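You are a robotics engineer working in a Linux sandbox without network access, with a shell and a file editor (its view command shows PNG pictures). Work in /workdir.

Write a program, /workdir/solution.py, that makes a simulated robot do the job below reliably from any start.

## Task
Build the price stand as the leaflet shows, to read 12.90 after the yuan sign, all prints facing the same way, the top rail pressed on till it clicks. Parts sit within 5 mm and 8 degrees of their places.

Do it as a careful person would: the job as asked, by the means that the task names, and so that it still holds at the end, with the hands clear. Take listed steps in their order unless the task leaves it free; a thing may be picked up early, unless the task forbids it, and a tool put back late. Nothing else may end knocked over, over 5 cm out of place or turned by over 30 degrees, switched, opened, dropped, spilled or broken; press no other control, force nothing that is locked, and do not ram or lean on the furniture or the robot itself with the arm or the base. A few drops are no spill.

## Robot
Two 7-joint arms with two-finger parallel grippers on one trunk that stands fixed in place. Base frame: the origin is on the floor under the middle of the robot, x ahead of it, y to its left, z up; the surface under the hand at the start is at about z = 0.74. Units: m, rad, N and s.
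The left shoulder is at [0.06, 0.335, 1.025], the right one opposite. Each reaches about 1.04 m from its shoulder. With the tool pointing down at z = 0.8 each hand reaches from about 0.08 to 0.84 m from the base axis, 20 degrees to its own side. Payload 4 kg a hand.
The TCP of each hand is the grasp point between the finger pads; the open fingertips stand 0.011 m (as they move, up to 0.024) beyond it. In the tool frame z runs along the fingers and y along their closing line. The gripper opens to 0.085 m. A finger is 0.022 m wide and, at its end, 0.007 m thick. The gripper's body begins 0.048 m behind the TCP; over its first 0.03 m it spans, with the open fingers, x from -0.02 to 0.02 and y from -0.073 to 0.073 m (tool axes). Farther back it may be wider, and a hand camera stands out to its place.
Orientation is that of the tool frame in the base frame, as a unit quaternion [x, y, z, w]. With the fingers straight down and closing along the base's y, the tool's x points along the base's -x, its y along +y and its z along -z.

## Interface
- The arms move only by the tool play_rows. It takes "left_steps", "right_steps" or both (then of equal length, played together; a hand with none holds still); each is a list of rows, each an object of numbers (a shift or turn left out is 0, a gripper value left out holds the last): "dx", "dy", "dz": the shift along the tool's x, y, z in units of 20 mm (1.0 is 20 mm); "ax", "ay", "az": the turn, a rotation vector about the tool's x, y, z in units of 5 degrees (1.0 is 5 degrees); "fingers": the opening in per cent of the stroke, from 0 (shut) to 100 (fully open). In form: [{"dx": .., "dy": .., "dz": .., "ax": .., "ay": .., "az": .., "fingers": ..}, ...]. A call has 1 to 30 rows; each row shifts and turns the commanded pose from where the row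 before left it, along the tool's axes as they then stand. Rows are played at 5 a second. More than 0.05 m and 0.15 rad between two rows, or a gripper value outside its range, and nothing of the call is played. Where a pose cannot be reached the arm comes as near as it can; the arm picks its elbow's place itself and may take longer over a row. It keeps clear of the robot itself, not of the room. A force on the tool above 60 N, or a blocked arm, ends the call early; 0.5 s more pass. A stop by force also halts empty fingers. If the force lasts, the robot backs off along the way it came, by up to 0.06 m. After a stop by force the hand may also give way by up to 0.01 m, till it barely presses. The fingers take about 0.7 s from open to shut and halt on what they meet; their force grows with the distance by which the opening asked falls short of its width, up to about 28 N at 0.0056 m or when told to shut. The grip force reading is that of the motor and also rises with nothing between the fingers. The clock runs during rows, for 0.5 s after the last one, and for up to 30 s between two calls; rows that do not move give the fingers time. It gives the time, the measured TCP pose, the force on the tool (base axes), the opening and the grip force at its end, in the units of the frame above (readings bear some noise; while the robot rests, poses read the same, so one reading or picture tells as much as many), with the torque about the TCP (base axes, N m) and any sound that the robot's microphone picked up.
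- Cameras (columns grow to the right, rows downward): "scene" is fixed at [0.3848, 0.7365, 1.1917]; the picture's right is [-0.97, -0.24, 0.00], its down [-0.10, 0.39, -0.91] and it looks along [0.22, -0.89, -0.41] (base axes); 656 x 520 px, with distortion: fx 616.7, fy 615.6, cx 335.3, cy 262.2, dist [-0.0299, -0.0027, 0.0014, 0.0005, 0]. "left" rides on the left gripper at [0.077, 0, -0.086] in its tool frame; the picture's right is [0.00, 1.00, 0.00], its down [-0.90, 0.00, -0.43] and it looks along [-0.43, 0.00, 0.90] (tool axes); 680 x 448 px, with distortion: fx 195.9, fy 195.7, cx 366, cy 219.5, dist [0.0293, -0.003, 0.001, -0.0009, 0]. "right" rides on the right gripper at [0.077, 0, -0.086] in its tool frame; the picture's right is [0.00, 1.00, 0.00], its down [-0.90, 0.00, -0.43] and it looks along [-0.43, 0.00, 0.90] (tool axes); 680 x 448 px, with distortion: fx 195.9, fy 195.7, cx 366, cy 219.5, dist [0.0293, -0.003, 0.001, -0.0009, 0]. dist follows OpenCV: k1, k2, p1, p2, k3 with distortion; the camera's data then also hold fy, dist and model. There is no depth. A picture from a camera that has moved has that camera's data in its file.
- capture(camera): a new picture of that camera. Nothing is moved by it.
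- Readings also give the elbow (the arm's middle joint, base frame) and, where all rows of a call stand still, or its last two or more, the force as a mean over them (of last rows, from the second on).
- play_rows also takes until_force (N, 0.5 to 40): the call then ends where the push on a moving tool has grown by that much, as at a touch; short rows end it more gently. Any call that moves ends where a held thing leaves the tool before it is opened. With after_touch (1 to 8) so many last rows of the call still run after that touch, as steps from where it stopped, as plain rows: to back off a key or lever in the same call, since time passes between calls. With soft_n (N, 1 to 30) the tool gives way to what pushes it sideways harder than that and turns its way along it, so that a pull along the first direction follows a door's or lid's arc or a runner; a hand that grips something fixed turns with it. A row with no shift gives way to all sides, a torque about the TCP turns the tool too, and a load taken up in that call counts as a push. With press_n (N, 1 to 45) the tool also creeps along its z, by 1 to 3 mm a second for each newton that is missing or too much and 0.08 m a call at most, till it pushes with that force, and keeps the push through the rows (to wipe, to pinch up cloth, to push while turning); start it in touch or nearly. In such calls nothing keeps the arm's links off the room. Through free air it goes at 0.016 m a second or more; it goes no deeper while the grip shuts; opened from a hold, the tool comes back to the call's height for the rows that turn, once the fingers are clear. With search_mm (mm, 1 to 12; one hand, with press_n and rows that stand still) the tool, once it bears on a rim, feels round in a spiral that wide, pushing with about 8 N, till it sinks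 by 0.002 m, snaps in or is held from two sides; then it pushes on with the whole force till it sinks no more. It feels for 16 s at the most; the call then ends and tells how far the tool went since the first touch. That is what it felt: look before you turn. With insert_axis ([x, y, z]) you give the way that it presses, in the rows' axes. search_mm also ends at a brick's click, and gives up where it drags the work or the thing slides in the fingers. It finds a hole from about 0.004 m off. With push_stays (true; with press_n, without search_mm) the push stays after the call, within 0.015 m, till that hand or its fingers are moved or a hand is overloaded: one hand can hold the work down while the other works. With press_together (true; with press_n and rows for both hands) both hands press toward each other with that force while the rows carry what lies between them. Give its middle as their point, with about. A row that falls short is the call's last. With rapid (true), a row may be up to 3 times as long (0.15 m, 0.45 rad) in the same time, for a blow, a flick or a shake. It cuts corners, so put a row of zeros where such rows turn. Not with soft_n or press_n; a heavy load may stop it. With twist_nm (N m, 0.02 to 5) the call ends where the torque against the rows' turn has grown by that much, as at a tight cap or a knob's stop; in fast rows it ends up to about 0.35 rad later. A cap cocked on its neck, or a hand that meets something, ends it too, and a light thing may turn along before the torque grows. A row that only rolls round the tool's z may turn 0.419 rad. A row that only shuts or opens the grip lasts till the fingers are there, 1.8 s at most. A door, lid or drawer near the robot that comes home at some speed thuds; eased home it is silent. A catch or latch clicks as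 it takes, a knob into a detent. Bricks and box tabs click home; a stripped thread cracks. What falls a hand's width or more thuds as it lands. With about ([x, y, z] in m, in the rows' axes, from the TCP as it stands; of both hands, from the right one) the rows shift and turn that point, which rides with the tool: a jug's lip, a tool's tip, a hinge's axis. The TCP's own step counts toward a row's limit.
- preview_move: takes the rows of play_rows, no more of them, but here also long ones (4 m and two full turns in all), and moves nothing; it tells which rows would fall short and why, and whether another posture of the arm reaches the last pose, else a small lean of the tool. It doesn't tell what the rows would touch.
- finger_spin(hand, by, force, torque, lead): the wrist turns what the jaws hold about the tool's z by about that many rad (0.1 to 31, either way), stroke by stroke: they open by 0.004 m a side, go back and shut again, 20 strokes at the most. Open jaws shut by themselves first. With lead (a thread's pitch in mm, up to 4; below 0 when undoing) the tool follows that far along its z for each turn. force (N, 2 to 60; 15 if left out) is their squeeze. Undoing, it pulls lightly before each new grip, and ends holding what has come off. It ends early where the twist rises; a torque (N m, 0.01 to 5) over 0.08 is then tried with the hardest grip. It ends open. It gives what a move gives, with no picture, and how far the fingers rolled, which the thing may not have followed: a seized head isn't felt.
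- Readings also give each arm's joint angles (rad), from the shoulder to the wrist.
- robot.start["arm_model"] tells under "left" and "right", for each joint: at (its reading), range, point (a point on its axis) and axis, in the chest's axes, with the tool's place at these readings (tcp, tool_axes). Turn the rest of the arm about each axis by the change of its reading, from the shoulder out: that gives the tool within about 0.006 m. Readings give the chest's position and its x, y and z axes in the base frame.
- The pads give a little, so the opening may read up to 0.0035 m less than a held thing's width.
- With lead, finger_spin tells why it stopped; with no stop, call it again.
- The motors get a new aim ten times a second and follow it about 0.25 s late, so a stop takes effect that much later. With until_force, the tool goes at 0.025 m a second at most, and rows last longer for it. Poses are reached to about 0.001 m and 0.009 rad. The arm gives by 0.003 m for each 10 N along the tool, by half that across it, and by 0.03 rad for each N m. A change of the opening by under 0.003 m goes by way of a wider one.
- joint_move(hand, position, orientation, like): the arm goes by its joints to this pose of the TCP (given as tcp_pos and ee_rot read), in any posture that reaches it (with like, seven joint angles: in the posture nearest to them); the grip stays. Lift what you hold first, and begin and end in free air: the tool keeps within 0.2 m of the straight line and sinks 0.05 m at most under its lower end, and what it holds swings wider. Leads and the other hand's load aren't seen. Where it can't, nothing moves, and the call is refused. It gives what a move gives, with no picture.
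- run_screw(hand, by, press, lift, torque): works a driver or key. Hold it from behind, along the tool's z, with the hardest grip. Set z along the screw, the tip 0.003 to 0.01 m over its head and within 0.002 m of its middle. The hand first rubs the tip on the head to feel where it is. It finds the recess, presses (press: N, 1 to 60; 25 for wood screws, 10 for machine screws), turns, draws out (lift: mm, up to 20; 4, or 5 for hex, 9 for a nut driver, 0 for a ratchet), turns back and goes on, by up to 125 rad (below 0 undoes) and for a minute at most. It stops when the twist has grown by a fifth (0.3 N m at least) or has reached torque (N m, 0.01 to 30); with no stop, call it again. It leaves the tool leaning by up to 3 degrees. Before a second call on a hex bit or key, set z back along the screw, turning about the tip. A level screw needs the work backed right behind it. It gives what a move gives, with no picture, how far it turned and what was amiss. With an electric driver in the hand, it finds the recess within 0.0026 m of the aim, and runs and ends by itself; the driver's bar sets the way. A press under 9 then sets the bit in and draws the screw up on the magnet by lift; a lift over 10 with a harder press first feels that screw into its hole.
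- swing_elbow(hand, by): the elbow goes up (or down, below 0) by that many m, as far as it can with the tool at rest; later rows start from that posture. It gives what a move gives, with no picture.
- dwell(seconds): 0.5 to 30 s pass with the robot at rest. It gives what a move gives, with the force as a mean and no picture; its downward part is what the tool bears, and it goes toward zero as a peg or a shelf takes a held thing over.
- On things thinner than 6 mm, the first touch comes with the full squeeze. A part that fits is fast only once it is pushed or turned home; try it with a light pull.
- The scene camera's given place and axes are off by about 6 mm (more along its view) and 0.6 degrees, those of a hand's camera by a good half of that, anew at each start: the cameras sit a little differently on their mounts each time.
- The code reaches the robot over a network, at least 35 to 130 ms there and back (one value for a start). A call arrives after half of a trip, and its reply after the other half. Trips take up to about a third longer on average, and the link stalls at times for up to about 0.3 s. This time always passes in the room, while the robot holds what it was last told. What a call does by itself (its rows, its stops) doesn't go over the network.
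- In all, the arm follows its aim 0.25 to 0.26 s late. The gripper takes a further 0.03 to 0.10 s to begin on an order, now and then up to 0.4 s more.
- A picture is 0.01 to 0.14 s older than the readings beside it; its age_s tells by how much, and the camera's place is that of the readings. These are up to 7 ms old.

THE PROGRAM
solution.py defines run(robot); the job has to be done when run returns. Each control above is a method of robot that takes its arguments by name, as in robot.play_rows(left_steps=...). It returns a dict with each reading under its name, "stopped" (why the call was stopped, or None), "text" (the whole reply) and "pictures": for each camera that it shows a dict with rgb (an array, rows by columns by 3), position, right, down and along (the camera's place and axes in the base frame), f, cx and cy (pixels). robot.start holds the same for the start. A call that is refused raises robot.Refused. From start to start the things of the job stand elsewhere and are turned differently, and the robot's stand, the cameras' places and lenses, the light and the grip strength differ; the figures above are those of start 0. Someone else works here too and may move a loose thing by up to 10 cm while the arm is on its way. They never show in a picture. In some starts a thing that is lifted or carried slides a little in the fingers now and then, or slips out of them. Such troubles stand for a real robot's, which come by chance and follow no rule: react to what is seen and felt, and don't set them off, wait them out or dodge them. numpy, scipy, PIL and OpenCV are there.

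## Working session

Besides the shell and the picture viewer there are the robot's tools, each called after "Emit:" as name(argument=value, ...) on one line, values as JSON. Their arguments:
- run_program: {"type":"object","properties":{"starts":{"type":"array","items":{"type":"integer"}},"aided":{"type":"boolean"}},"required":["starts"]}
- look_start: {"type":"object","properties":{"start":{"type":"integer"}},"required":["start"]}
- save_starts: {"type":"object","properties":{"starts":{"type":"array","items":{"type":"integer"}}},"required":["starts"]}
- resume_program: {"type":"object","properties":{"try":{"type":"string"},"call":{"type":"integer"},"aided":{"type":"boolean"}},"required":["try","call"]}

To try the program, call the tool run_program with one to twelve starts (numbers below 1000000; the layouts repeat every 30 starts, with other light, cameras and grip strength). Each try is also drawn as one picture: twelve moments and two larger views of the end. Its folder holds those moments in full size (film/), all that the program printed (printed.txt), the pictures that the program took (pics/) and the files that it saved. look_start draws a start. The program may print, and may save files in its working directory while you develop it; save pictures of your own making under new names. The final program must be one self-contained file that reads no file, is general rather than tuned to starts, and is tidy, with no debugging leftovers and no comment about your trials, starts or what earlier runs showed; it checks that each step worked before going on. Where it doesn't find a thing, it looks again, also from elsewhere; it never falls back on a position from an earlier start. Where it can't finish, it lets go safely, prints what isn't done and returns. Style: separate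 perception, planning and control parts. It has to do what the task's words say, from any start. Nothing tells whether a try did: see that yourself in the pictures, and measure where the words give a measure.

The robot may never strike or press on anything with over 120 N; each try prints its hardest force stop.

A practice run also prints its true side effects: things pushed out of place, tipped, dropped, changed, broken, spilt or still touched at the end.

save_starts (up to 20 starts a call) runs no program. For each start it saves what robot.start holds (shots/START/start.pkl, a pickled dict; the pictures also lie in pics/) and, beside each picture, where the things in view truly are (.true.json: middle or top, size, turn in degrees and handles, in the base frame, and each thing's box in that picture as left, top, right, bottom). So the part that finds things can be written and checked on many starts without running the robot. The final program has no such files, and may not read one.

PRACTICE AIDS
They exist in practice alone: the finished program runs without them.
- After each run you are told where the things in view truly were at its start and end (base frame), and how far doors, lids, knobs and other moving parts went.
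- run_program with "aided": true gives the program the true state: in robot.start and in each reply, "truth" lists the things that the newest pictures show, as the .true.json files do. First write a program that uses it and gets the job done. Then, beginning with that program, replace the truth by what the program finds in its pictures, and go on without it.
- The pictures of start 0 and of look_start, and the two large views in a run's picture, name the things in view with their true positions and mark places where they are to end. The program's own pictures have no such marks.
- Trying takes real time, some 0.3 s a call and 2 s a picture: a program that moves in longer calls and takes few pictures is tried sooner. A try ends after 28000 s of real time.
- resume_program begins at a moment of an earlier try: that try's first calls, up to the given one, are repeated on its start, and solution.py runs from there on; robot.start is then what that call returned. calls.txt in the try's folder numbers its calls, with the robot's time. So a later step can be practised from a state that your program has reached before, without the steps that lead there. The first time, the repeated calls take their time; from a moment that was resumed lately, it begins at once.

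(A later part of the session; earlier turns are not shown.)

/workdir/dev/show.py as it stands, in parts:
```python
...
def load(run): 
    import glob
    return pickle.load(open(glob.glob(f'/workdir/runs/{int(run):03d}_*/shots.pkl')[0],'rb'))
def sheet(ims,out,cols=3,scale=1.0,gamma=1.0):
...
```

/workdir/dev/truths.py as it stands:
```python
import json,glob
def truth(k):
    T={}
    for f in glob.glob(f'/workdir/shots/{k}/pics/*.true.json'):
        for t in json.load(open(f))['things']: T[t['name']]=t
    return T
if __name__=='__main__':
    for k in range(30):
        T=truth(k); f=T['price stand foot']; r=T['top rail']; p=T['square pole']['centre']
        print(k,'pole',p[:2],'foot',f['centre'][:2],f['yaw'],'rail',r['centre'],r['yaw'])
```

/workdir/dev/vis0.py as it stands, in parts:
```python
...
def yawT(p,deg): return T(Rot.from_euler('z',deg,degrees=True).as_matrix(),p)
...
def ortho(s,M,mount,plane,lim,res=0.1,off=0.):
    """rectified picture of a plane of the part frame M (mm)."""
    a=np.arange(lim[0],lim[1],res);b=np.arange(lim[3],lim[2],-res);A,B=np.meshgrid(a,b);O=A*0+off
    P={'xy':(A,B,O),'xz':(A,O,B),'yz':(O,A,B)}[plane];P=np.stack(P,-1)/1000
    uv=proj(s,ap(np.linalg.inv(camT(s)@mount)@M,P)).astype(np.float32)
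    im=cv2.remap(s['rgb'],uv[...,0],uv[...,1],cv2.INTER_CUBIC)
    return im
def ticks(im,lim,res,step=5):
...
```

```bash
cd /workdir; cat dev/fit0.py; cat dev/fit1.py; cat dev/vis0.py dev/show.py; python3 dev/truths.py; cat dev/e8.py
```

```text
import sys; sys.path.insert(0,'dev')
import numpy as np, cv2
from scipy.spatial.transform import Rotation
exec(open('dev/p_geom.py').read())
from show import *
from vis0 import proj, rays as pixrays, camT, ortho, ticks
from scipy.optimize import least_squares
from scipy import ndimage
def B(x0,x1,y0,y1,z0,z1): return np.array([[x0,y0,z0],[x1,y1,z1]])*MM
def gripper(w):
    w=w*1000/2; tip=11+13.3*np.sqrt(max(0,1-(w/42.6)**2))
    out=[B(-38,38,-40,40,-200,-62)]
    for s in (1,-1):
        for (x,y0,y1,z0,z1) in [(13,w-1.5,w+10,tip-40,tip+2),(13,w,w+15,tip-40,tip-10),(21,w-3,w+30,tip-58,tip-36),(21,min(w,15)-3,w+36,-80,tip-52)]:
            out.append(B(-x,x,min(s*y0,s*y1),max(s*y0,s*y1),z0,z1))
    return np.array(out)
def samples(boxes,step=2*MM):
    I=[];U=[];A=[]
    for i,b in enumerate(boxes):
        for a in range(3):
            L=b[1,a]-b[0,a]; n=int((L-2*MM)/step)
            if n<1: continue
            for t in (np.arange(n)+.5)/n:
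                for p in (0,1):
                    for q in (0,1):
                        u=np.zeros(3);u[a]=(MM+t*(L-2*MM))/L;u[(a+1)%3]=p;u[(a+2)%3]=q
                        I.append(i);U.append(u);A.append(a)
    return np.array(I),np.array(U),np.array(A)
def pts(boxes,I,U,r=0):
    lo=boxes[I,0]+r;hi=boxes[I,1]-r; return lo+U*(hi-lo)
FEAT={'red':lambda c:(c[...,0]-c[...,1])/(c[...,0]+c[...,1]+20)*3,'yellow':lambda c:(c[...,1]-c[...,2])/(c[...,1]+c[...,2]+20)*2,'dark':lambda c:-np.log(c.mean(-1)+60)*2,'light':lambda c:np.log(c.mean(-1)+60)*2}
LIN={'red':np.array([1,-.5,-.5]),'yellow':np.array([0,1,-1.]),'dark':np.ones(3),'light':np.ones(3)}
def toolT(s):
    h=s['cam'];r=s['read'];C=camT(s)
    return C@inv(frame(Rotation.from_euler('xyz',[-25.47,0,90.05],degrees=True).as_matrix(),[.077,0,-.086]))
def match(s,C,M,boxes,kind,rng,others=(),step=2*MM,internal=False,thr=0.12):
    I,U,A=samples(boxes,step); P=pts(boxes,I,U); K=inv(C)@M; o=inv(K)[:3,3]
    ar=np.arange(len(I)); sg=2*U-1
    f1=sg[ar,(A+1)%3]*(o-P)[ar,(A+1)%3]>0; f2=sg[ar,(A+2)%3]*(o-P)[ar,(A+2)%3]>0
    Pc=carry(K,P); ok=(f1!=f2)&(Pc[:,2]>0.02)&(np.abs(Pc[:,:2]).max(1)<2*Pc[:,2])
    I,U,A,P,sg=I[ok],U[ok],A[ok],P[ok],sg[ok]
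    D=np.eye(3)[A]; N=unit(np.cross(D,P-o)); N*=np.sign((N*sg*(1-D)).sum(1))[:,None]
    px=np.linalg.norm(P-o,axis=1)[:,None]/s['f']
    ok=box_hits(boxes+np.array([1,-1])[:,None]*5e-5,o,P-o)>0.999
    for k in (.3,2.5):
        h=box_hits(boxes,o,P+N*px*k-o); ok&=(h>1.02) if internal else np.isinf(h)
    ok&=np.isfinite(box_hits(boxes,o,P-N*px*2-o))
    obs=list(others)
    if s['cam']!='scene': obs.append((toolT(s),gripper(s['read'][s['cam']+'_gripper_width']),False))
    for (Mo,bo,same) in obs:
        X=inv(Mo)@M
        for k in (-2,2.5): 
            h=box_hits(bo,carry(X,o),(P+N*px*k-o)@X[:3,:3].T); ok&=np.isinf(h) if same else h>1
    I,U,A,P,N,D=I[ok],U[ok],A[ok],P[ok],N[ok],D[ok]
    uv=proj(s,carry(K,P)); t=proj(s,carry(K,P+D*1e-4))-uv; L=np.linalg.norm(t,axis=1); t=unit(t); n=np.c_[t[:,1],-t[:,0]]
    n*=np.sign(((proj(s,carry(K,P+N*1e-4))-uv)*n).sum(1))[:,None]
    H,W=s['rgb'].shape[:2]; ok=(uv.min(1)>rng+4)&(uv[:,0]<W-rng-5)&(uv[:,1]<H-rng-5)&(L*step/1e-4>0.7)
    I,U,N,uv,t,n=I[ok],U[ok],N[ok],uv[ok],t[ok],n[ok]
    if not len(I): return None
    im=s['rgb'].astype(np.float32)
    def prof(c,ss):
        out=0
        for k in (-1,0,1):
            q=(c[:,None]+ss[None,:,None]*n[:,None]+k*0.7*t[:,None]).astype(np.float32); out=out+cv2.remap(im,q[...,0],q[...,1],cv2.INTER_LINEAR)/3
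        return out
    ss=np.arange(-rng-1,rng+1.01,.5); F=FEAT[kind](prof(uv,ss)); g=F[:,:-4]-F[:,4:]; ss=ss[2:-2]
    j=(g*np.exp(-.5*(ss/rng/1.2)**2)).argmax(1); st=g[np.arange(len(j)),j]; d=ss[j]
    for _ in range(3):
        w=np.linspace(-1.5,1.5,13); F=prof(uv+d[:,None]*n,w)@LIN[kind]; a=np.clip((F-F[:,-1:])/(F[:,:1]-F[:,-1:]+1e-6),0,1)
        d=d+np.trapezoid(a,w,axis=1)-1.5
    ok=(st>thr)&(np.abs(d-ss[j])<1.2)
    return dict(I=I[ok],U=U[ok],N=N[ok],n=n[ok],uv=(uv+d[:,None]*n)[ok],miss=uv[~ok])
def resid(s,C,M,boxes,m,r):
    P=pts(boxes,m['I'],m['U'],r)+m['N']*r
    return ((proj(s,carry(inv(C)@M,P))-m['uv'])*m['n']).sum(1)
def wire(im,s,C,M,boxes,sc,col=(0,255,255),off=(0,0)):
    I,U,A=samples(boxes,.7*MM); P=pts(boxes,I,U); K=inv(C)@M; o=inv(K)[:3,3]
    ok=(box_hits(boxes+np.array([1,-1])[:,None]*5e-5,o,P-o)>0.999)&(carry(K,P)[:,2]>0.02)
    for q in ((proj(s,carry(K,P[ok]))-off+.5)*sc-.5).round().astype(int):
        if 0<=q[0]<im.shape[1] and 0<=q[1]<im.shape[0]: im[q[1],q[0]]=col
exec(open('dev/fit0.py').read())
S=load(5)
def foot(d): return np.array([B(-90,90,-60,60,0,d['ft']),B(-13.5,13.5,12-13.5,12+13.5,d['ft'],52)])
def cass(d):
    W=d['cw'];pw=d['pw'];pd=d['pd'];top=d['ctop']
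    o=[B(-W,-W+pw,-pd,pd,d['cb'],99),B(W-pw,W,-pd,pd,d['cb'],99),B(-W+pw,W-pw,d['bw'],d['bk'],d['cb'],top),B(-W+pw,W-pw,d['fr'],d['bk'],d['cb'],d['cb']+4),B(-12.5,12.5,-12.5,12.5,0,d['cb'])]
    for k in (-1.5,-.5,.5,1.5):
        x=k*d['pitch']; o+= [B(x-d['fw'],x+d['fw'],d['fr'],d['fr']+2.5,d['cb'],top),B(x-.7,x+.7,d['fr'],d['bk'],d['cb'],top)]
    return np.array(o)
def rail(d): return np.array([B(-112,112,-10,10,0,d['rt']),B(-d['rx'],d['rx'],-d['ry'],d['ry'],d['rt'],24)])
def tile(d): return np.array([B(-18,18,-2.5,2.5,0,62)])
def plate(d): return np.array([B(-60,60,-2,2,0,36)])
D=dict(ft=14,cw=108.5,pw=10,pd=6,ctop=75,cb=28,bw=3,bk=6,fr=-6,pitch=39.5,fw=5,rt=12,rx=19,ry=5.5,r_foot=2,r_cass=.5,r_rail=.5,r_tile=.5,bias=0.)
parts={'foot':(foot,'dark',level([.623,.017,.74],-86),[0,1,2,3,4,11,18],'r_foot'),'cass':(cass,'red',level([.74,.26,.747],-90),[5,6,7,8,9,20],'r_cass'),'rail':(rail,'red',level([.446,.035,.74],-104),[11,12,13,2],'r_rail')}
for nm,(x,y) in dict(t9=(.55,-.14),t5=(.55,-.2),ty=(.55,-.26),t0=(.625,-.14),t2=(.625,-.2),t7=(.625,-.26),t1=(.7,-.14)).items():
    parts[nm]=(tile,'yellow',level([x,y,.746],-90),[14,15,16,17,18,19],'r_tile')
holder=np.array([B(-23,23,-7,7,0,13)])
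free=['ft','cw','pw','pd','ctop','cb','bk','r_foot','r_rail','r_tile','rt','bias']
names=list(parts)
def unpack(x):
    mount={'left':twist(x[0:6]*MM),'right':twist(x[6:12]*MM)}; off={'left':EYE,'right':shift(*x[12:15]*MM)}
    M={n:parts[n][2]@twist(x[15+6*i:21+6*i]*MM) for i,n in enumerate(names)}
    d=dict(D); d.update({k:D[k]+v for k,v in zip(free,x[15+6*len(names):])})
    return (lambda s:off[s['cam']]@camT(s)@mount[s['cam']]),M,d
x=np.zeros(15+6*len(names)+len(free))
sig=np.r_[[3,3,3,6,6,6]*2,[1.5]*3,np.tile([3,3,1.5,15,15,15],len(names)),[3.]*len(free)]
sig[15+3:15+5]=.1; sig[27+3:27+5]=.1
for rng in (10,6,4,3,2,2,2):
    C,M,d=unpack(x); ms=[]
    for n,(f,kind,_,vs,r) in parts.items():
        oth=[(M[k],parts[k][0](d),parts[k][1]==kind) for k in names if k!=n]+[(parts[k][2],holder,False) for k in names if k[0]=='t']
        for v in vs:
            m=match(S[v],C(S[v]),M[n],f(d),kind,rng,oth)
            if m: ms.append((n,v,m))
    def res(x,split=False):
        C,M,d=unpack(x); bx={n:parts[n][0](d) for n in names}; Cs={v:C(S[v]) for v in set(v for _,v,_ in ms)}
        rr=[resid(S[v],Cs[v],M[n],bx[n],m,d[parts[n][4]]*MM)+d['bias'] for n,v,m in ms]
        if split: return rr
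        r=np.concatenate(rr); c=rng/6; return np.r_[np.sign(r)*c*np.sqrt(np.log1p((r/c)**2))/.6,x/sig]
    x=least_squares(res,x,max_nfev=6,diff_step=None).x
    print(rng,np.median(np.abs(np.concatenate(res(x,True)))))
C,M,d=unpack(x)
print(x[:15].round(2)); print({k:round(d[k],2) for k in free})
for i,n in enumerate(names): print(n,x[15+6*i:21+6*i].round(2))
print([(n,v,len(r),round(float(np.median(np.abs(r))),2)) for (n,v,m),r in zip(ms,res(x,True)) if len(r)>10 and n[0]!='t'])
pickle.dump(([C(s) if s['cam']!='scene' else None for s in S],M,d),open('dev/fit1.pkl','wb'))
ims=[]
for v,n,(x0,y0) in [(1,'foot',(220,120)),(6,'cass',(190,130)),(9,'cass',(220,150)),(15,'t2',(210,100))]:
    im=cv2.resize(S[v]['rgb'][y0:y0+160,x0:x0+320],None,fx=3,fy=3,interpolation=cv2.INTER_CUBIC)
    for k in names: wire(im,S[v],C(S[v]),M[k],parts[k][0](d),3,off=(x0,y0))
    wire(im,S[v],C(S[v]),toolT(S[v]),gripper(.085),3,(0,255,0),(x0,y0)); ims.append(im)
sheet(ims,'v/a.png',cols=2,gamma=.7)
import numpy as np, cv2
from scipy.spatial.transform import Rotation as Rot
from scipy.optimize import least_squares
np.set_printoptions(suppress=True,linewidth=200,precision=4)
def T(R=np.eye(3),p=(0,0,0)):
    M=np.eye(4);M[:3,:3]=R;M[:3,3]=p;return M
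def tw(v): return T(Rot.from_rotvec(v[3:]).as_matrix(),v[:3])
def yawT(p,deg): return T(Rot.from_euler('z',deg,degrees=True).as_matrix(),p)
def ap(M,P): return P@M[:3,:3].T+M[:3,3]
def camT(s):
    R=np.c_[s['right'],s['down'],s['along']];U,_,V=np.linalg.svd(R);return T(U@V,s['position'])
def proj(s,Pc):
    k1,k2,p1,p2,k3=s['dist'];x=Pc[...,0]/Pc[...,2];y=Pc[...,1]/Pc[...,2];r=x*x+y*y
    d=1+k1*r+k2*r*r
    return np.stack([s['f']*(x*d+2*p1*x*y+p2*(r+2*x*x))+s['cx'],s['fy']*(y*d+p1*(r+2*y*y)+2*p2*x*y)+s['cy']],-1)
def rays(s,uv):
    K=np.array([[s['f'],0,s['cx']],[0,s['fy'],s['cy']],[0,0,1]])
    q=cv2.undistortPointsIter(np.asarray(uv,float).reshape(-1,1,2),K,np.array(s['dist'],float),None,None,(3,20,1e-6)).reshape(-1,2)
    return np.c_[q,np.ones(len(q))]
def ortho(s,M,mount,plane,lim,res=0.1,off=0.):
    """rectified picture of a plane of the part frame M (mm)."""
    a=np.arange(lim[0],lim[1],res);b=np.arange(lim[3],lim[2],-res);A,B=np.meshgrid(a,b);O=A*0+off
    P={'xy':(A,B,O),'xz':(A,O,B),'yz':(O,A,B)}[plane];P=np.stack(P,-1)/1000
    uv=proj(s,ap(np.linalg.inv(camT(s)@mount)@M,P)).astype(np.float32)
    im=cv2.remap(s['rgb'],uv[...,0],uv[...,1],cv2.INTER_CUBIC)
    return im
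def ticks(im,lim,res,step=5):
    im=im.copy()
    for x in np.arange(np.ceil(lim[0]/step)*step,lim[1],step):
        u=int(round((x-lim[0])/res)); cv2.line(im,(u,0),(u,8),(0,255,255),1)
        if x%(2*step)==0: cv2.putText(im,'%d'%x,(u-10,22),0,0.4,(0,255,255),1)
        for y in np.arange(np.ceil(lim[2]/step)*step,lim[3],step): cv2.circle(im,(u,int(round((lim[3]-y)/res))),1,(0,255,255),-1)
    for y in np.arange(np.ceil(lim[2]/step)*step,lim[3],step):
        v=int(round((lim[3]-y)/res)); cv2.putText(im,'%d'%y,(2,v+4),0,0.4,(0,255,255),1)
    return im
import pickle,sys,numpy as np,cv2
def load(run): 
    import glob
    return pickle.load(open(glob.glob(f'/workdir/runs/{int(run):03d}_*/shots.pkl')[0],'rb'))
def sheet(ims,out,cols=3,scale=1.0,gamma=1.0):
    ims=[cv2.resize(i,None,fx=scale,fy=scale,interpolation=cv2.INTER_CUBIC if scale>1 else cv2.INTER_AREA) for i in ims]
    h=max(i.shape[0] for i in ims);w=max(i.shape[1] for i in ims)
    rows=(len(ims)+cols-1)//cols
    W=np.zeros((h*rows,w*min(cols,len(ims)),3),np.uint8)
    for k,i in enumerate(ims):
        i=(255*(i/255.)**gamma).astype(np.uint8)
        W[k//cols*h:k//cols*h+i.shape[0],k%cols*w:k%cols*w+i.shape[1]]=i
    cv2.imwrite(out,W[...,::-1])
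if __name__=='__main__':
    S=load(sys.argv[1]); idx=eval(sys.argv[2]); kw=eval('dict(%s)'%(sys.argv[3] if len(sys.argv)>3 else ''))
    crop=kw.pop('crop',None)
    ims=[]
    for i in idx:
        im=S[i]['rgb'].copy()
        if crop: im=im[crop[1]:crop[3],crop[0]:crop[2]].copy()
        cv2.putText(im,str(i),(3,12),0,0.4,(255,255,0),1); ims.append(im)
    sheet(ims,'/workdir/v/a.png',**kw)
0 pole [0.555, 0.07] foot [0.728, -0.066] -85.0 rail [0.66, 0.201, 0.758] 69.0
1 pole [0.555, 0.17] foot [0.625, 0.008] -11.0 rail [0.633, 0.303, 0.758] -73.0
2 pole [0.605, 0.17] foot [0.494, -0.031] 86.0 rail [0.581, 0.099, 0.752] -175.0
3 pole [0.555, 0.12] foot [0.68, -0.033] -108.0 rail [0.443, -0.051, 0.752] 90.0
4 pole [0.555, 0.17] foot [0.623, 0.017] -86.0 rail [0.446, 0.035, 0.752] -104.0
5 pole [0.555, 0.12] foot [0.576, -0.038] 97.0 rail [0.637, 0.209, 0.758] -94.0
6 pole [0.605, 0.12] foot [0.499, -0.036] 75.0 rail [0.507, 0.303, 0.752] -83.0
7 pole [0.605, 0.17] foot [0.621, -0.014] 155.0 rail [0.664, 0.29, 0.758] -86.0
8 pole [0.605, 0.17] foot [0.525, 0.021] -74.0 rail [0.503, 0.34, 0.752] 82.0
9 pole [0.555, 0.17] foot [0.421, 0.019] 144.0 rail [0.649, 0.084, 0.756] 91.0
10 pole [0.555, 0.17] foot [0.543, -0.027] -176.0 rail [0.729, 0.038, 0.752] -54.0
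11 pole [0.605, 0.12] foot [0.625, -0.051] 75.0 rail [0.697, 0.263, 0.758] 70.0
12 pole [0.555, 0.07] foot [0.43, -0.141] 123.0 rail [0.868, 0.252, 0.752] -79.0
13 pole [0.555, 0.17] foot [0.524, 0.03] -102.0 rail [0.652, 0.041, 0.755] -76.0
14 pole [0.605, 0.12] foot [0.549, -0.03] -138.0 rail [0.717, -0.032, 0.752] -71.0
15 pole [0.605, 0.12] foot [0.581, -0.031] -23.0 rail [0.711, 0.273, 0.758] -108.0
16 pole [0.555, 0.17] foot [0.588, 0.022] -4.0 rail [0.645, 0.26, 0.758] -90.0
17 pole [0.605, 0.17] foot [0.667, 0.002] -43.0 rail [0.708, 0.279, 0.758] -108.0
18 pole [0.555, 0.17] foot [0.523, 0.008] 163.0 rail [0.684, 0.3, 0.758] -93.0
19 pole [0.555, 0.12] foot [0.561, -0.034] -113.0 rail [0.663, 0.24, 0.758] 105.0
20 pole [0.555, 0.17] foot [0.497, 0.021] 146.0 rail [0.379, 0.284, 0.752] -59.0
21 pole [0.555, 0.12] foot [0.689, -0.03] -105.0 rail [0.643, 0.256, 0.758] -91.0
22 pole [0.555, 0.17] foot [0.467, 0.006] -18.0 rail [0.627, 0.119, 0.757] 96.0
23 pole [0.605, 0.17] foot [0.56, 0.006] 18.0 rail [0.443, 0.231, 0.752] -62.0
24 pole [0.555, 0.17] foot [0.582, -0.004] -175.0 rail [0.648, 0.257, 0.758] -95.0
25 pole [0.555, 0.17] foot [0.502, -0.008] 147.0 rail [0.634, 0.286, 0.758] 77.0
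26 pole [0.555, 0.17] foot [0.684, 0.003] 155.0 rail [0.442, 0.187, 0.752] 80.0
27 pole [0.605, 0.12] foot [0.669, -0.012] 0.0 rail [0.735, 0.243, 0.758] 95.0
28 pole [0.555, 0.17] foot [0.568, 0.017] 27.0 rail [0.38, 0.233, 0.752] -107.0
29 pole [0.555, 0.17] foot [0.692, 0.011] -33.0 rail [0.397, 0.108, 0.752] -120.0
def job(K, L, R):
    T = {t['name']: t for t in K.state['truth']}
    rng = np.random.default_rng(int(K.state['left_tcp_pos'][0] * 1e4))
    def P(t): return level([t['centre'][0], t['centre'][1], t['centre'][2] - t['size'][2] / 2], t['yaw'])
    def up(a, z): p = a.aim.copy(); p[2, 3] = z; return p
    def at(p, z): p = p.copy(); p[2, 3] = z; return p
    def hold(z, y=0, yaw=180): return pointing_down((0, y * MM, z * MM), yaw)
    def park(a): a.move(up(a, max(.98, a.aim[2, 3])), pointing_down((.38, .33 * SIDE[a.side], 1.0), 45 * SIDE[a.side]))
    def survey(a, tag):
        s = SIDE[a.side]
        for (x, y, z, yaw, pitch) in [(.45, .15, .97, 0, 0), (.56, .2, .94, 0, 25), (.7, .17, .95, 0, 15), (.62, .1, .95, 90, 0), (.55, .22, .95, 180, 0), (.6, .16, .94, 90, -35), (.5, .02, .96, 90, 0)]:
            a.move(pointing_down((x, y * s, z), yaw * s, pitch), fingers=100); T.update(K.snap(a.side, tag))
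        park(a)
    park(R); survey(L, 'survey'); survey(R, 'survey')
    def drop(a, name, g, op, spot):
        try:
            for _ in range(3):
                G = P(T[name]) @ g
                if np.linalg.norm(G[:3, 3] + [0, 0, .35] - [.06, .335 * SIDE[a.side], 1.025]) > .733: return
                a.move(up(a, .93), shift(-.03, 0, .09) @ G, shift(z=.03) @ G, fingers=op); t = K.snap(a.side, 'pre ' + name).get(name, T[name])
                m = gap(P(t), P(T[name]))[0]; T[name] = t
                if m < .003: break
            a.move(G, step=.01); a.play([dict(fingers=0)]); a.move(shift(z=.035) @ G, shift(-.03, 0, .1) @ G)
            a.move(pointing_down((*spot, G[2, 3] + rng.uniform(.1, .18)), SIDE[a.side] * rng.uniform(10, 170)))
            a.play([dict(fingers=40)])
        except Lost: pass
        a.aim = a.pose; c = np.array(spot)
        for yaw in (20, 140):
            y = yaw * SIDE[a.side]; a.move(pointing_down((*(c + .06 * np.array([np.cos(np.radians(y)), np.sin(np.radians(y))])), .91), y), fingers=100); TT = K.snap(a.side, 'fallen ' + name)
        log(name, TT.get(name))
    y0 = T['square pole']['centre'][1] - .17
    drop(L, 'name plate', hold(44), 30, (.42, y0 + .3)); drop(L, 'square pole', hold(83), 45, (.45, y0 + .16))
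    drop(L, 'top rail', hold(26, 0, 0 if T['top rail']['yaw'] > 0 else 180), 50, (.33, y0 + .2)); drop(L, 'figure cassette', hold(77, 5), 30, (.62, y0 + .26)); park(L)
    for n, sp in [('yuan sign tile', (.45, -.3)), ('figure nine tile', (.45, -.14)), ('figure nought tile', (.59, -.17)), ('figure two tile', (.4, -.22)), ('figure one tile', (.58, 0))]: drop(R, n, hold(71, 0, 0), 30, (sp[0], sp[1] + y0))
    drop(R, 'sale star', hold(78, 0, 0), 30, (.36, y0 - .1))
```

View /workdir/start0/pics/000_scene.png

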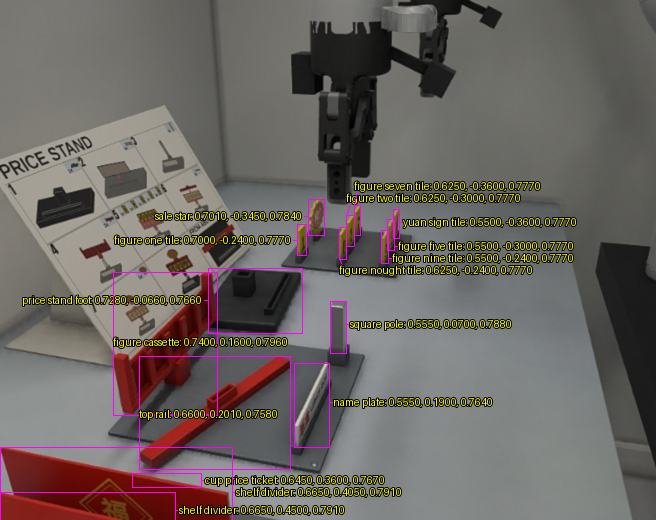

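```bash
cd /workdir; python3 - <<'E'
import sys,pickle; sys.path.insert(0,'dev')
from show import *
S=pickle.load(open('runs/015_start131/shots.pkl','rb'))
print([(i,s['cam'],s['tag']) for i,s in enumerate(S)])
sheet([S[i]['rgb'][:300] for i in (0,1,2,3,4,5,7,8,10,11)],'v/a.png',cols=2,scale=1.3,gamma=.8)
print(S[0]['truth'])
E
```

```text
[(0, 'left', 'survey'), (1, 'left', 'survey'), (2, 'left', 'survey'), (3, 'left', 'survey'), (4, 'left', 'survey'), (5, 'left', 'survey'), (6, 'left', 'survey'), (7, 'right', 'survey'), (8, 'right', 'survey'), (9, 'right', 'survey'), (10, 'right', 'survey'), (11, 'right', 'survey'), (12, 'right', 'survey'), (13, 'right', 'survey'), (14, 'left', 'pre name plate'), (15, 'left', 'fallen name plate'), (16, 'left', 'fallen name plate'), (17, 'left', 'pre square pole'), (18, 'left', 'fallen square pole'), (19, 'left', 'fallen square pole'), (20, 'left', 'pre top rail'), (21, 'left', 'fallen top rail'), (22, 'left', 'fallen top rail'), (23, 'right', 'pre yuan sign tile'), (24, 'right', 'fallen yuan sign tile'), (25, 'right', 'fallen yuan sign tile'), (26, 'right', 'pre figure nine tile'), (27, 'right', 'fallen figure nine tile'), (28, 'right', 'fallen figure nine tile'), (29, 'right', 'pre figure nought tile'), (30, 'right', 'fallen figure nought tile'), (31, 'right', 'fallen figure nought tile'), (32, 'right', 'pre figure two tile'), (33, 'right', 'fallen figure two tile'), (34, 'right', 'fallen figure two tile'), (35, 'right', 'pre figure one tile'), (36, 'right', 'fallen figure one tile'), (37, 'right', 'fallen figure one tile'), (38, 'right', 'pre sale star'), (39, 'right', 'fallen sale star'), (40, 'right', 'fallen sale star'), (41, 'scene', 'end')]
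[{'name': 'price stand foot', 'centre': [0.625, -0.051, 0.766], 'size': [0.18, 0.12, 0.052], 'yaw': 75.0, 'tilt': 0, 'foot_top_z': [0.74, 0.792]}, {'name': 'square pole', 'centre': [0.605, 0.12, 0.788], 'size': [0.016, 0.016, 0.085], 'yaw': -90.0, 'tilt': 0, 'foot_top_z': [0.746, 0.831]}, {'name': 'figure cassette', 'centre': [0.79, 0.21, 0.796], 'size': [0.217, 0.025, 0.099], 'yaw': -90.0, 'tilt': 0, 'foot_top_z': [0.747, 0.846]}, {'name': 'yuan sign tile', 'centre': [0.6, -0.31, 0.777], 'size': [0.036, 0.005, 0.062], 'yaw': -90.0, 'tilt': 0, 'foot_top_z': [0.746, 0.808]}, {'name': 'figure one tile', 'centre': [0.75, -0.19, 0.777], 'size': [0.036, 0.005, 0.062], 'yaw': -90.0, 'tilt': 0, 'foot_top_z': [0.746, 0.808]}, {'name': 'figure two tile', 'centre': [0.675, -0.25, 0.777], 'size': [0.036, 0.005, 0.062], 'yaw': -90.0, 'tilt': 0, 'foot_top_z': [0.746, 0.808]}, {'name': 'figure nine tile', 'centre': [0.6, -0.19, 0.777], 'size': [0.036, 0.005, 0.062], 'yaw': -90.0, 'tilt': 0, 'foot_top_z': [0.746, 0.808]}, {'name': 'figure nought tile', 'centre': [0.675, -0.19, 0.777], 'size': [0.036, 0.005, 0.062], 'yaw': -90.0, 'tilt': 0, 'foot_top_z': [0.746, 0.808]}, {'name': 'sale star', 'centre': [0.751, -0.295, 0.784], 'size': [0.1, 0.004, 0.076], 'yaw': -90.0, 'tilt': 1, 'foot_top_z': [0.746, 0.822]}, {'name': 'name plate', 'centre': [0.605, 0.24, 0.764], 'size': [0.12, 0.004, 0.036], 'yaw': -90.0, 'tilt': 0, 'foot_top_z': [0.746, 0.782]}, {'name': 'top rail', 'centre': [0.697, 0.263, 0.758], 'size': [0.224, 0.02, 0.024], 'yaw': 70.0, 'tilt': 0, 'foot_top_z': [0.746, 0.77]}, {'name': 'figure five tile', 'centre': [0.6, -0.25, 0.777], 'size': [0.036, 0.005, 0.062], 'yaw': -90.0, 'tilt': 0, 'foot_top_z': [0.746, 0.808]}, {'name': 'figure seven tile', 'centre': [0.675, -0.31, 0.777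], 'size': [0.036, 0.005, 0.062], 'yaw': -90.0, 'tilt': 0, 'foot_top_z': [0.746, 0.808]}, {'name': 'cup price ticket', 'centre': [0.695, 0.41, 0.767], 'size': [0.07, 0.004, 0.042], 'yaw': -180.0, 'tilt': 0, 'foot_top_z': [0.746, 0.788]}, {'name': 'shelf divider', 'centre': [0.715, 0.455, 0.791], 'size': [0.21, 0.003, 0.09], 'yaw': 0.0, 'tilt': 0, 'foot_top_z': [0.746, 0.836]}]
```

View /workdir/v/a.png

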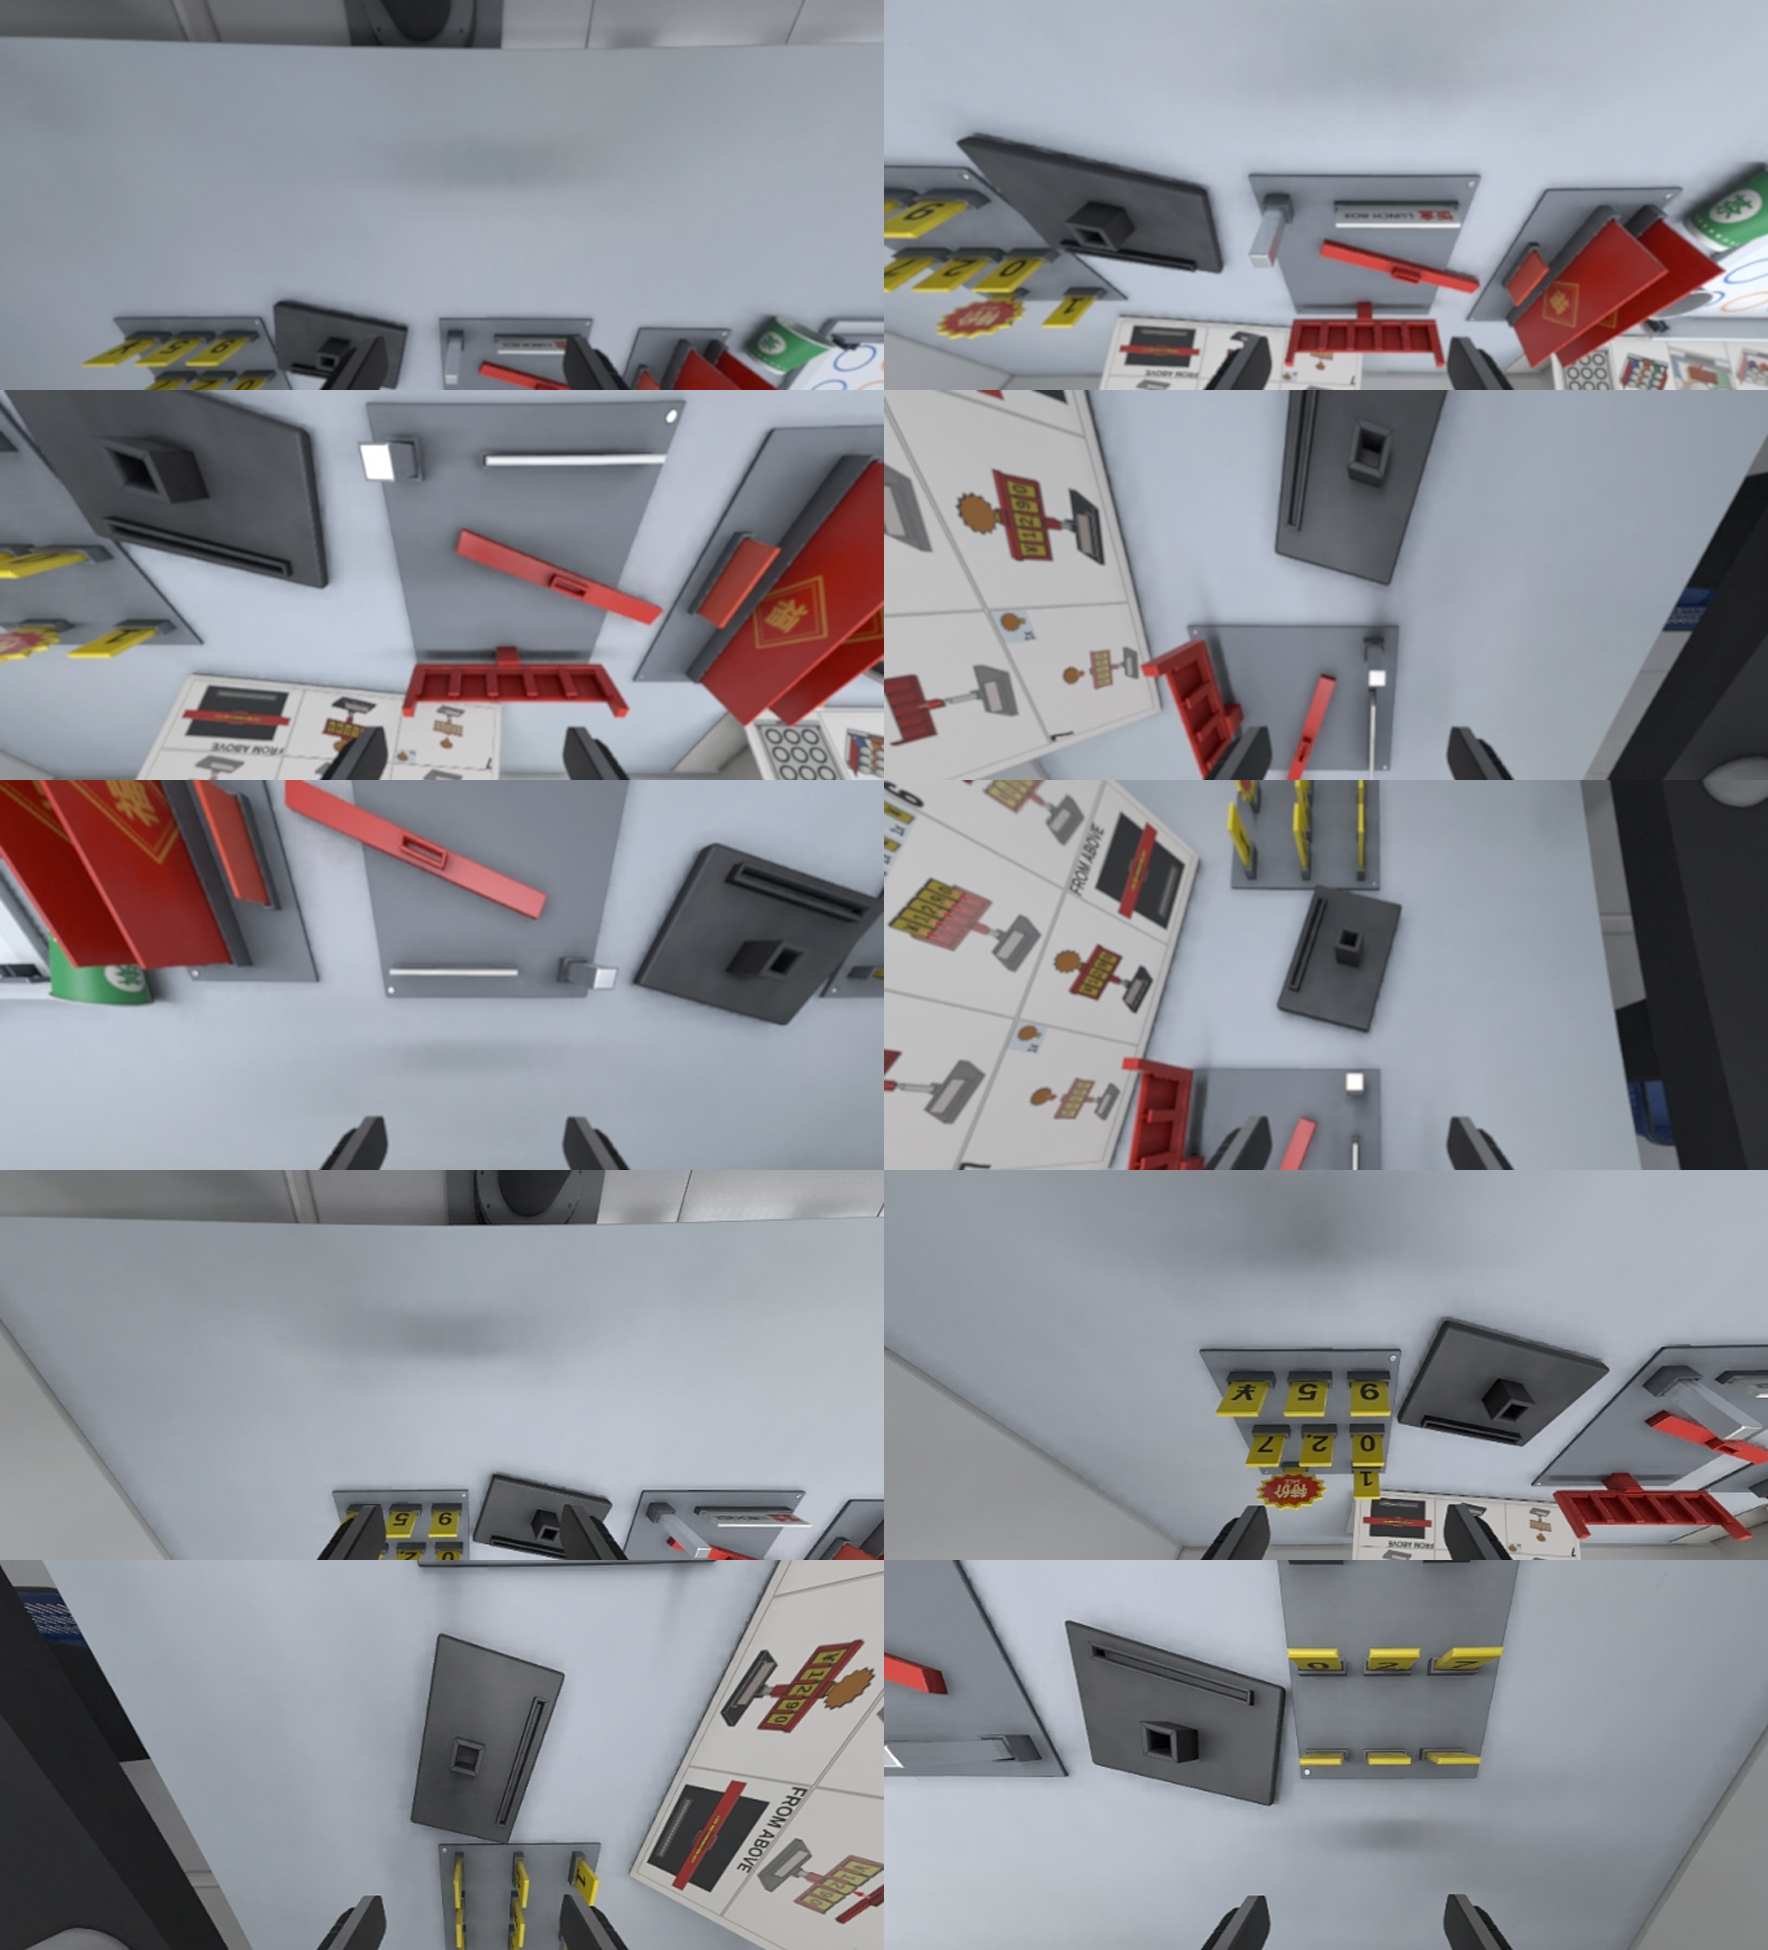

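```bash
cd /workdir; python3 - <<'E'
import sys,pickle; sys.path.insert(0,'dev')
from show import *
from vis0 import *
S=pickle.load(open('runs/015_start131/shots.pkl','rb'))
ims=[]
M=yawT((.05,-.05,0),0)
for i,lim,z in [(2,(500,800,120,420),746),(4,(500,800,120,420),746),(8,(490,790,-330,-30),746),(10,(490,790,-330,-30),746),(3,(680,980,-100,200),742),(2,(500,800,380,680),746)]:
    ims.append(ticks(ortho(S[i],M,np.eye(4),'xy',lim,.5,z),lim,.5,20))
sheet(ims,'v/a.png',cols=3,gamma=.8)
E
```

```text
(no output)
```

View /workdir/v/a.png

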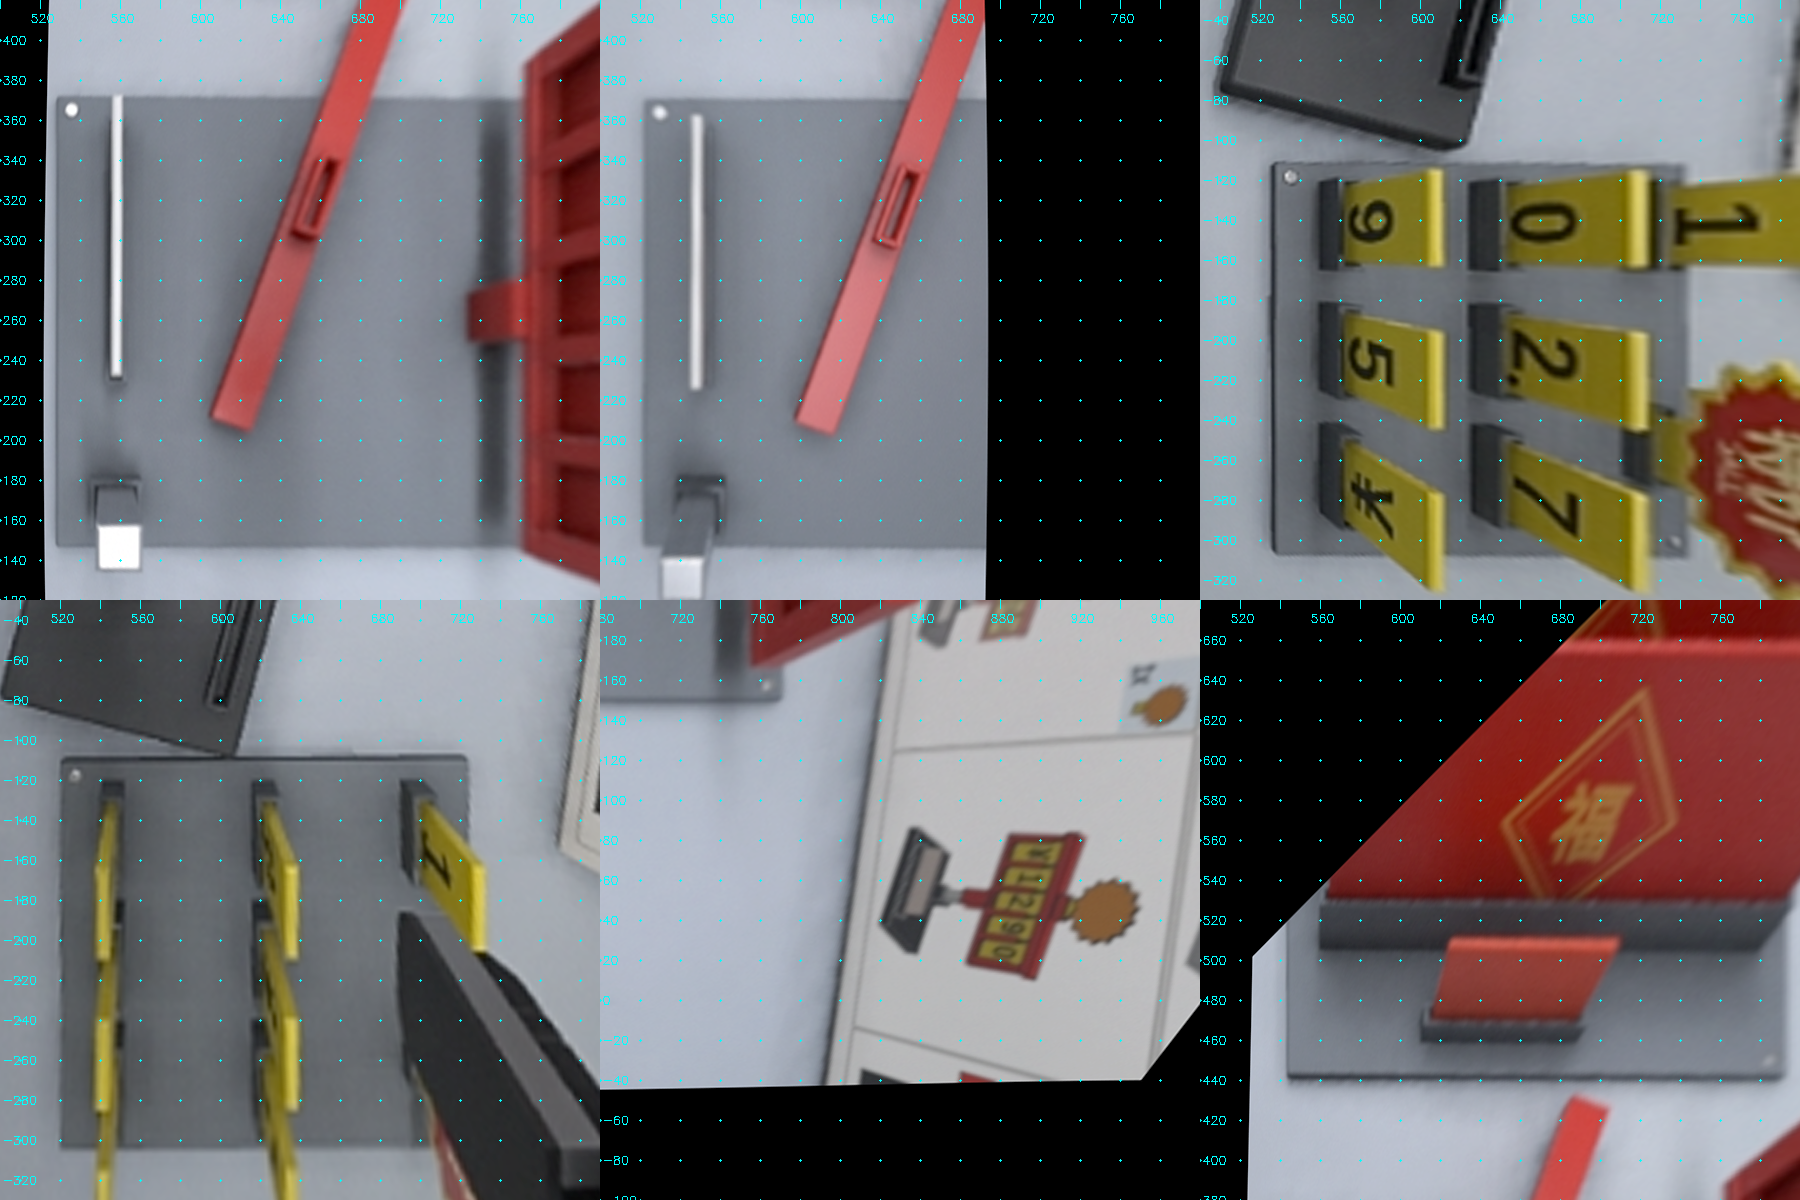

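```bash
cd /workdir; cat dev/truths.py; python3 - <<'E'
import sys; sys.path.insert(0,'dev')
from truths import truth
import numpy as np
names=set()
for k in range(30):
    T=truth(k); names|=set(T)
    p=np.array(T['square pole']['centre'])-[.555,.17,0]; p[2]=0
    print(k,p[:2].round(3),[((np.array(T[n]['centre'])-p).round(3).tolist(),T[n]['yaw'],T[n]['size']) for n in T if 'leaf' in n])
print(names)
E
```

```text
import json,glob
def truth(k):
    T={}
    for f in glob.glob(f'/workdir/shots/{k}/pics/*.true.json'):
        for t in json.load(open(f))['things']: T[t['name']]=t
    return T
if __name__=='__main__':
    for k in range(30):
        T=truth(k); f=T['price stand foot']; r=T['top rail']; p=T['square pole']['centre']
        print(k,'pole',p[:2],'foot',f['centre'][:2],f['yaw'],'rail',r['centre'],r['yaw'])
0 [ 0.  -0.1] []
1 [0. 0.] []
2 [0.05 0.  ] []
3 [ 0.   -0.05] []
4 [0. 0.] [([0.899, 0.093, 0.873], -95.0, [0.42, 0.193, 0.265])]
5 [ 0.   -0.05] []
6 [ 0.05 -0.05] []
7 [0.05 0.  ] []
8 [0.05 0.  ] []
9 [0. 0.] []
10 [0. 0.] []
11 [ 0.05 -0.05] []
12 [ 0.  -0.1] []
13 [0. 0.] []
14 [ 0.05 -0.05] []
15 [ 0.05 -0.05] []
16 [0. 0.] []
17 [0.05 0.  ] []
18 [0. 0.] [([0.892, -0.05, 0.873], -94.0, [0.42, 0.193, 0.265])]
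19 [ 0.   -0.05] []
20 [0. 0.] []
21 [ 0.   -0.05] []
22 [0. 0.] []
23 [0.05 0.  ] []
24 [0. 0.] []
25 [0. 0.] []
26 [0. 0.] []
27 [ 0.05 -0.05] []
28 [0. 0.] []
29 [0. 0.] []
{'top rail', 'price stand leaflet', 'figure seven tile', 'figure one tile', 'square pole', 'yuan sign tile', 'figure two tile', 'cup price ticket', 'figure cassette', 'price stand foot', 'figure nought tile', 'sale star', 'shelf divider', 'name plate', 'figure five tile', 'figure nine tile'}
```

```bash
cd /workdir; python3 - <<'E'
import glob,pickle,numpy as np
for f in sorted(glob.glob('runs/*/shots.pkl')):
    S=pickle.load(open(f,'rb')); T={}
    for s in S[::-1]:
        for t in s.get('truth') or []: T[t['name']]=t
    if 'price stand leaflet' in T and 'name plate' in T:
        t=T['price stand leaflet']; print(f[5:-10],t['centre'],t['yaw'],T['figure cassette']['centre'][:2])
import sys; sys.path.insert(0,'dev')
from show import *
ims=[]
for k in range(30):
    s=pickle.load(open(f'shots/{k}/start.pkl','rb')); im=s['pictures']['scene']['rgb'].copy(); cv2.putText(im,str(k),(600,40),0,1.2,(255,255,0),2); ims.append(im)
sheet(ims,'v/a.png',cols=6,scale=.48,gamma=.8)
E
```

```text
005_start4 [0.899, 0.093, 0.873] -95.0 [0.74, 0.26]
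007_start4 [0.899, 0.093, 0.873] -95.0 [0.74, 0.26]
008_start1 [0.913, 0.109, 0.873] -92.0 [0.74, 0.26]
008_start16 [0.91, 0.069, 0.873] -93.0 [0.74, 0.26]
008_start5 [0.917, -0.089, 0.873] -92.0 [0.74, 0.21]
008_start7 [0.975, 0.064, 0.873] -89.0 [0.79, 0.26]
010_start1 [0.913, 0.109, 0.873] -92.0 [0.74, 0.26]
010_start7 [0.975, 0.064, 0.873] -89.0 [0.79, 0.26]
012_start1 [0.913, 0.109, 0.873] -92.0 [0.74, 0.26]
012_start7 [0.975, 0.064, 0.873] -89.0 [0.79, 0.26]
013_start31 [0.913, 0.109, 0.873] -92.0 [0.74, 0.26]
013_start35 [0.917, -0.089, 0.873] -92.0 [0.74, 0.21]
013_start37 [0.975, 0.064, 0.873] -89.0 [0.79, 0.26]
013_start45 [0.954, 0.046, 0.873] -97.0 [0.79, 0.21]
013_start48 [0.892, -0.05, 0.873] -94.0 [0.74, 0.26]
013_start51 [0.906, 0.005, 0.873] -87.0 [0.74, 0.21]
014_start31 [0.913, 0.109, 0.873] -92.0 [0.74, 0.26]
014_start45 [0.954, 0.046, 0.873] -97.0 [0.79, 0.21]
014_start65 [0.917, -0.089, 0.873] -92.0 [0.74, 0.21]
014_start76 [0.91, 0.069, 0.873] -93.0 [0.74, 0.26]
014_start78 [0.892, -0.05, 0.873] -94.0 [0.74, 0.26]
014_start79 [0.903, 0.055, 0.873] -89.0 [0.74, 0.21]
014_start84 [0.919, 0.014, 0.873] -87.0 [0.74, 0.26]
014_start85 [0.901, 0.097, 0.873] -93.0 [0.74, 0.26]
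015_start120 [0.914, -0.064, 0.873] -92.0 [0.74, 0.16]
015_start131 [0.95, -0.01, 0.873] -98.0 [0.79, 0.21]
015_start132 [0.897, -0.114, 0.873] -89.0 [0.74, 0.16]
015_start141 [0.906, 0.005, 0.873] -87.0 [0.74, 0.21]
015_start147 [0.963, -0.096, 0.873] -88.0 [0.79, 0.21]
```

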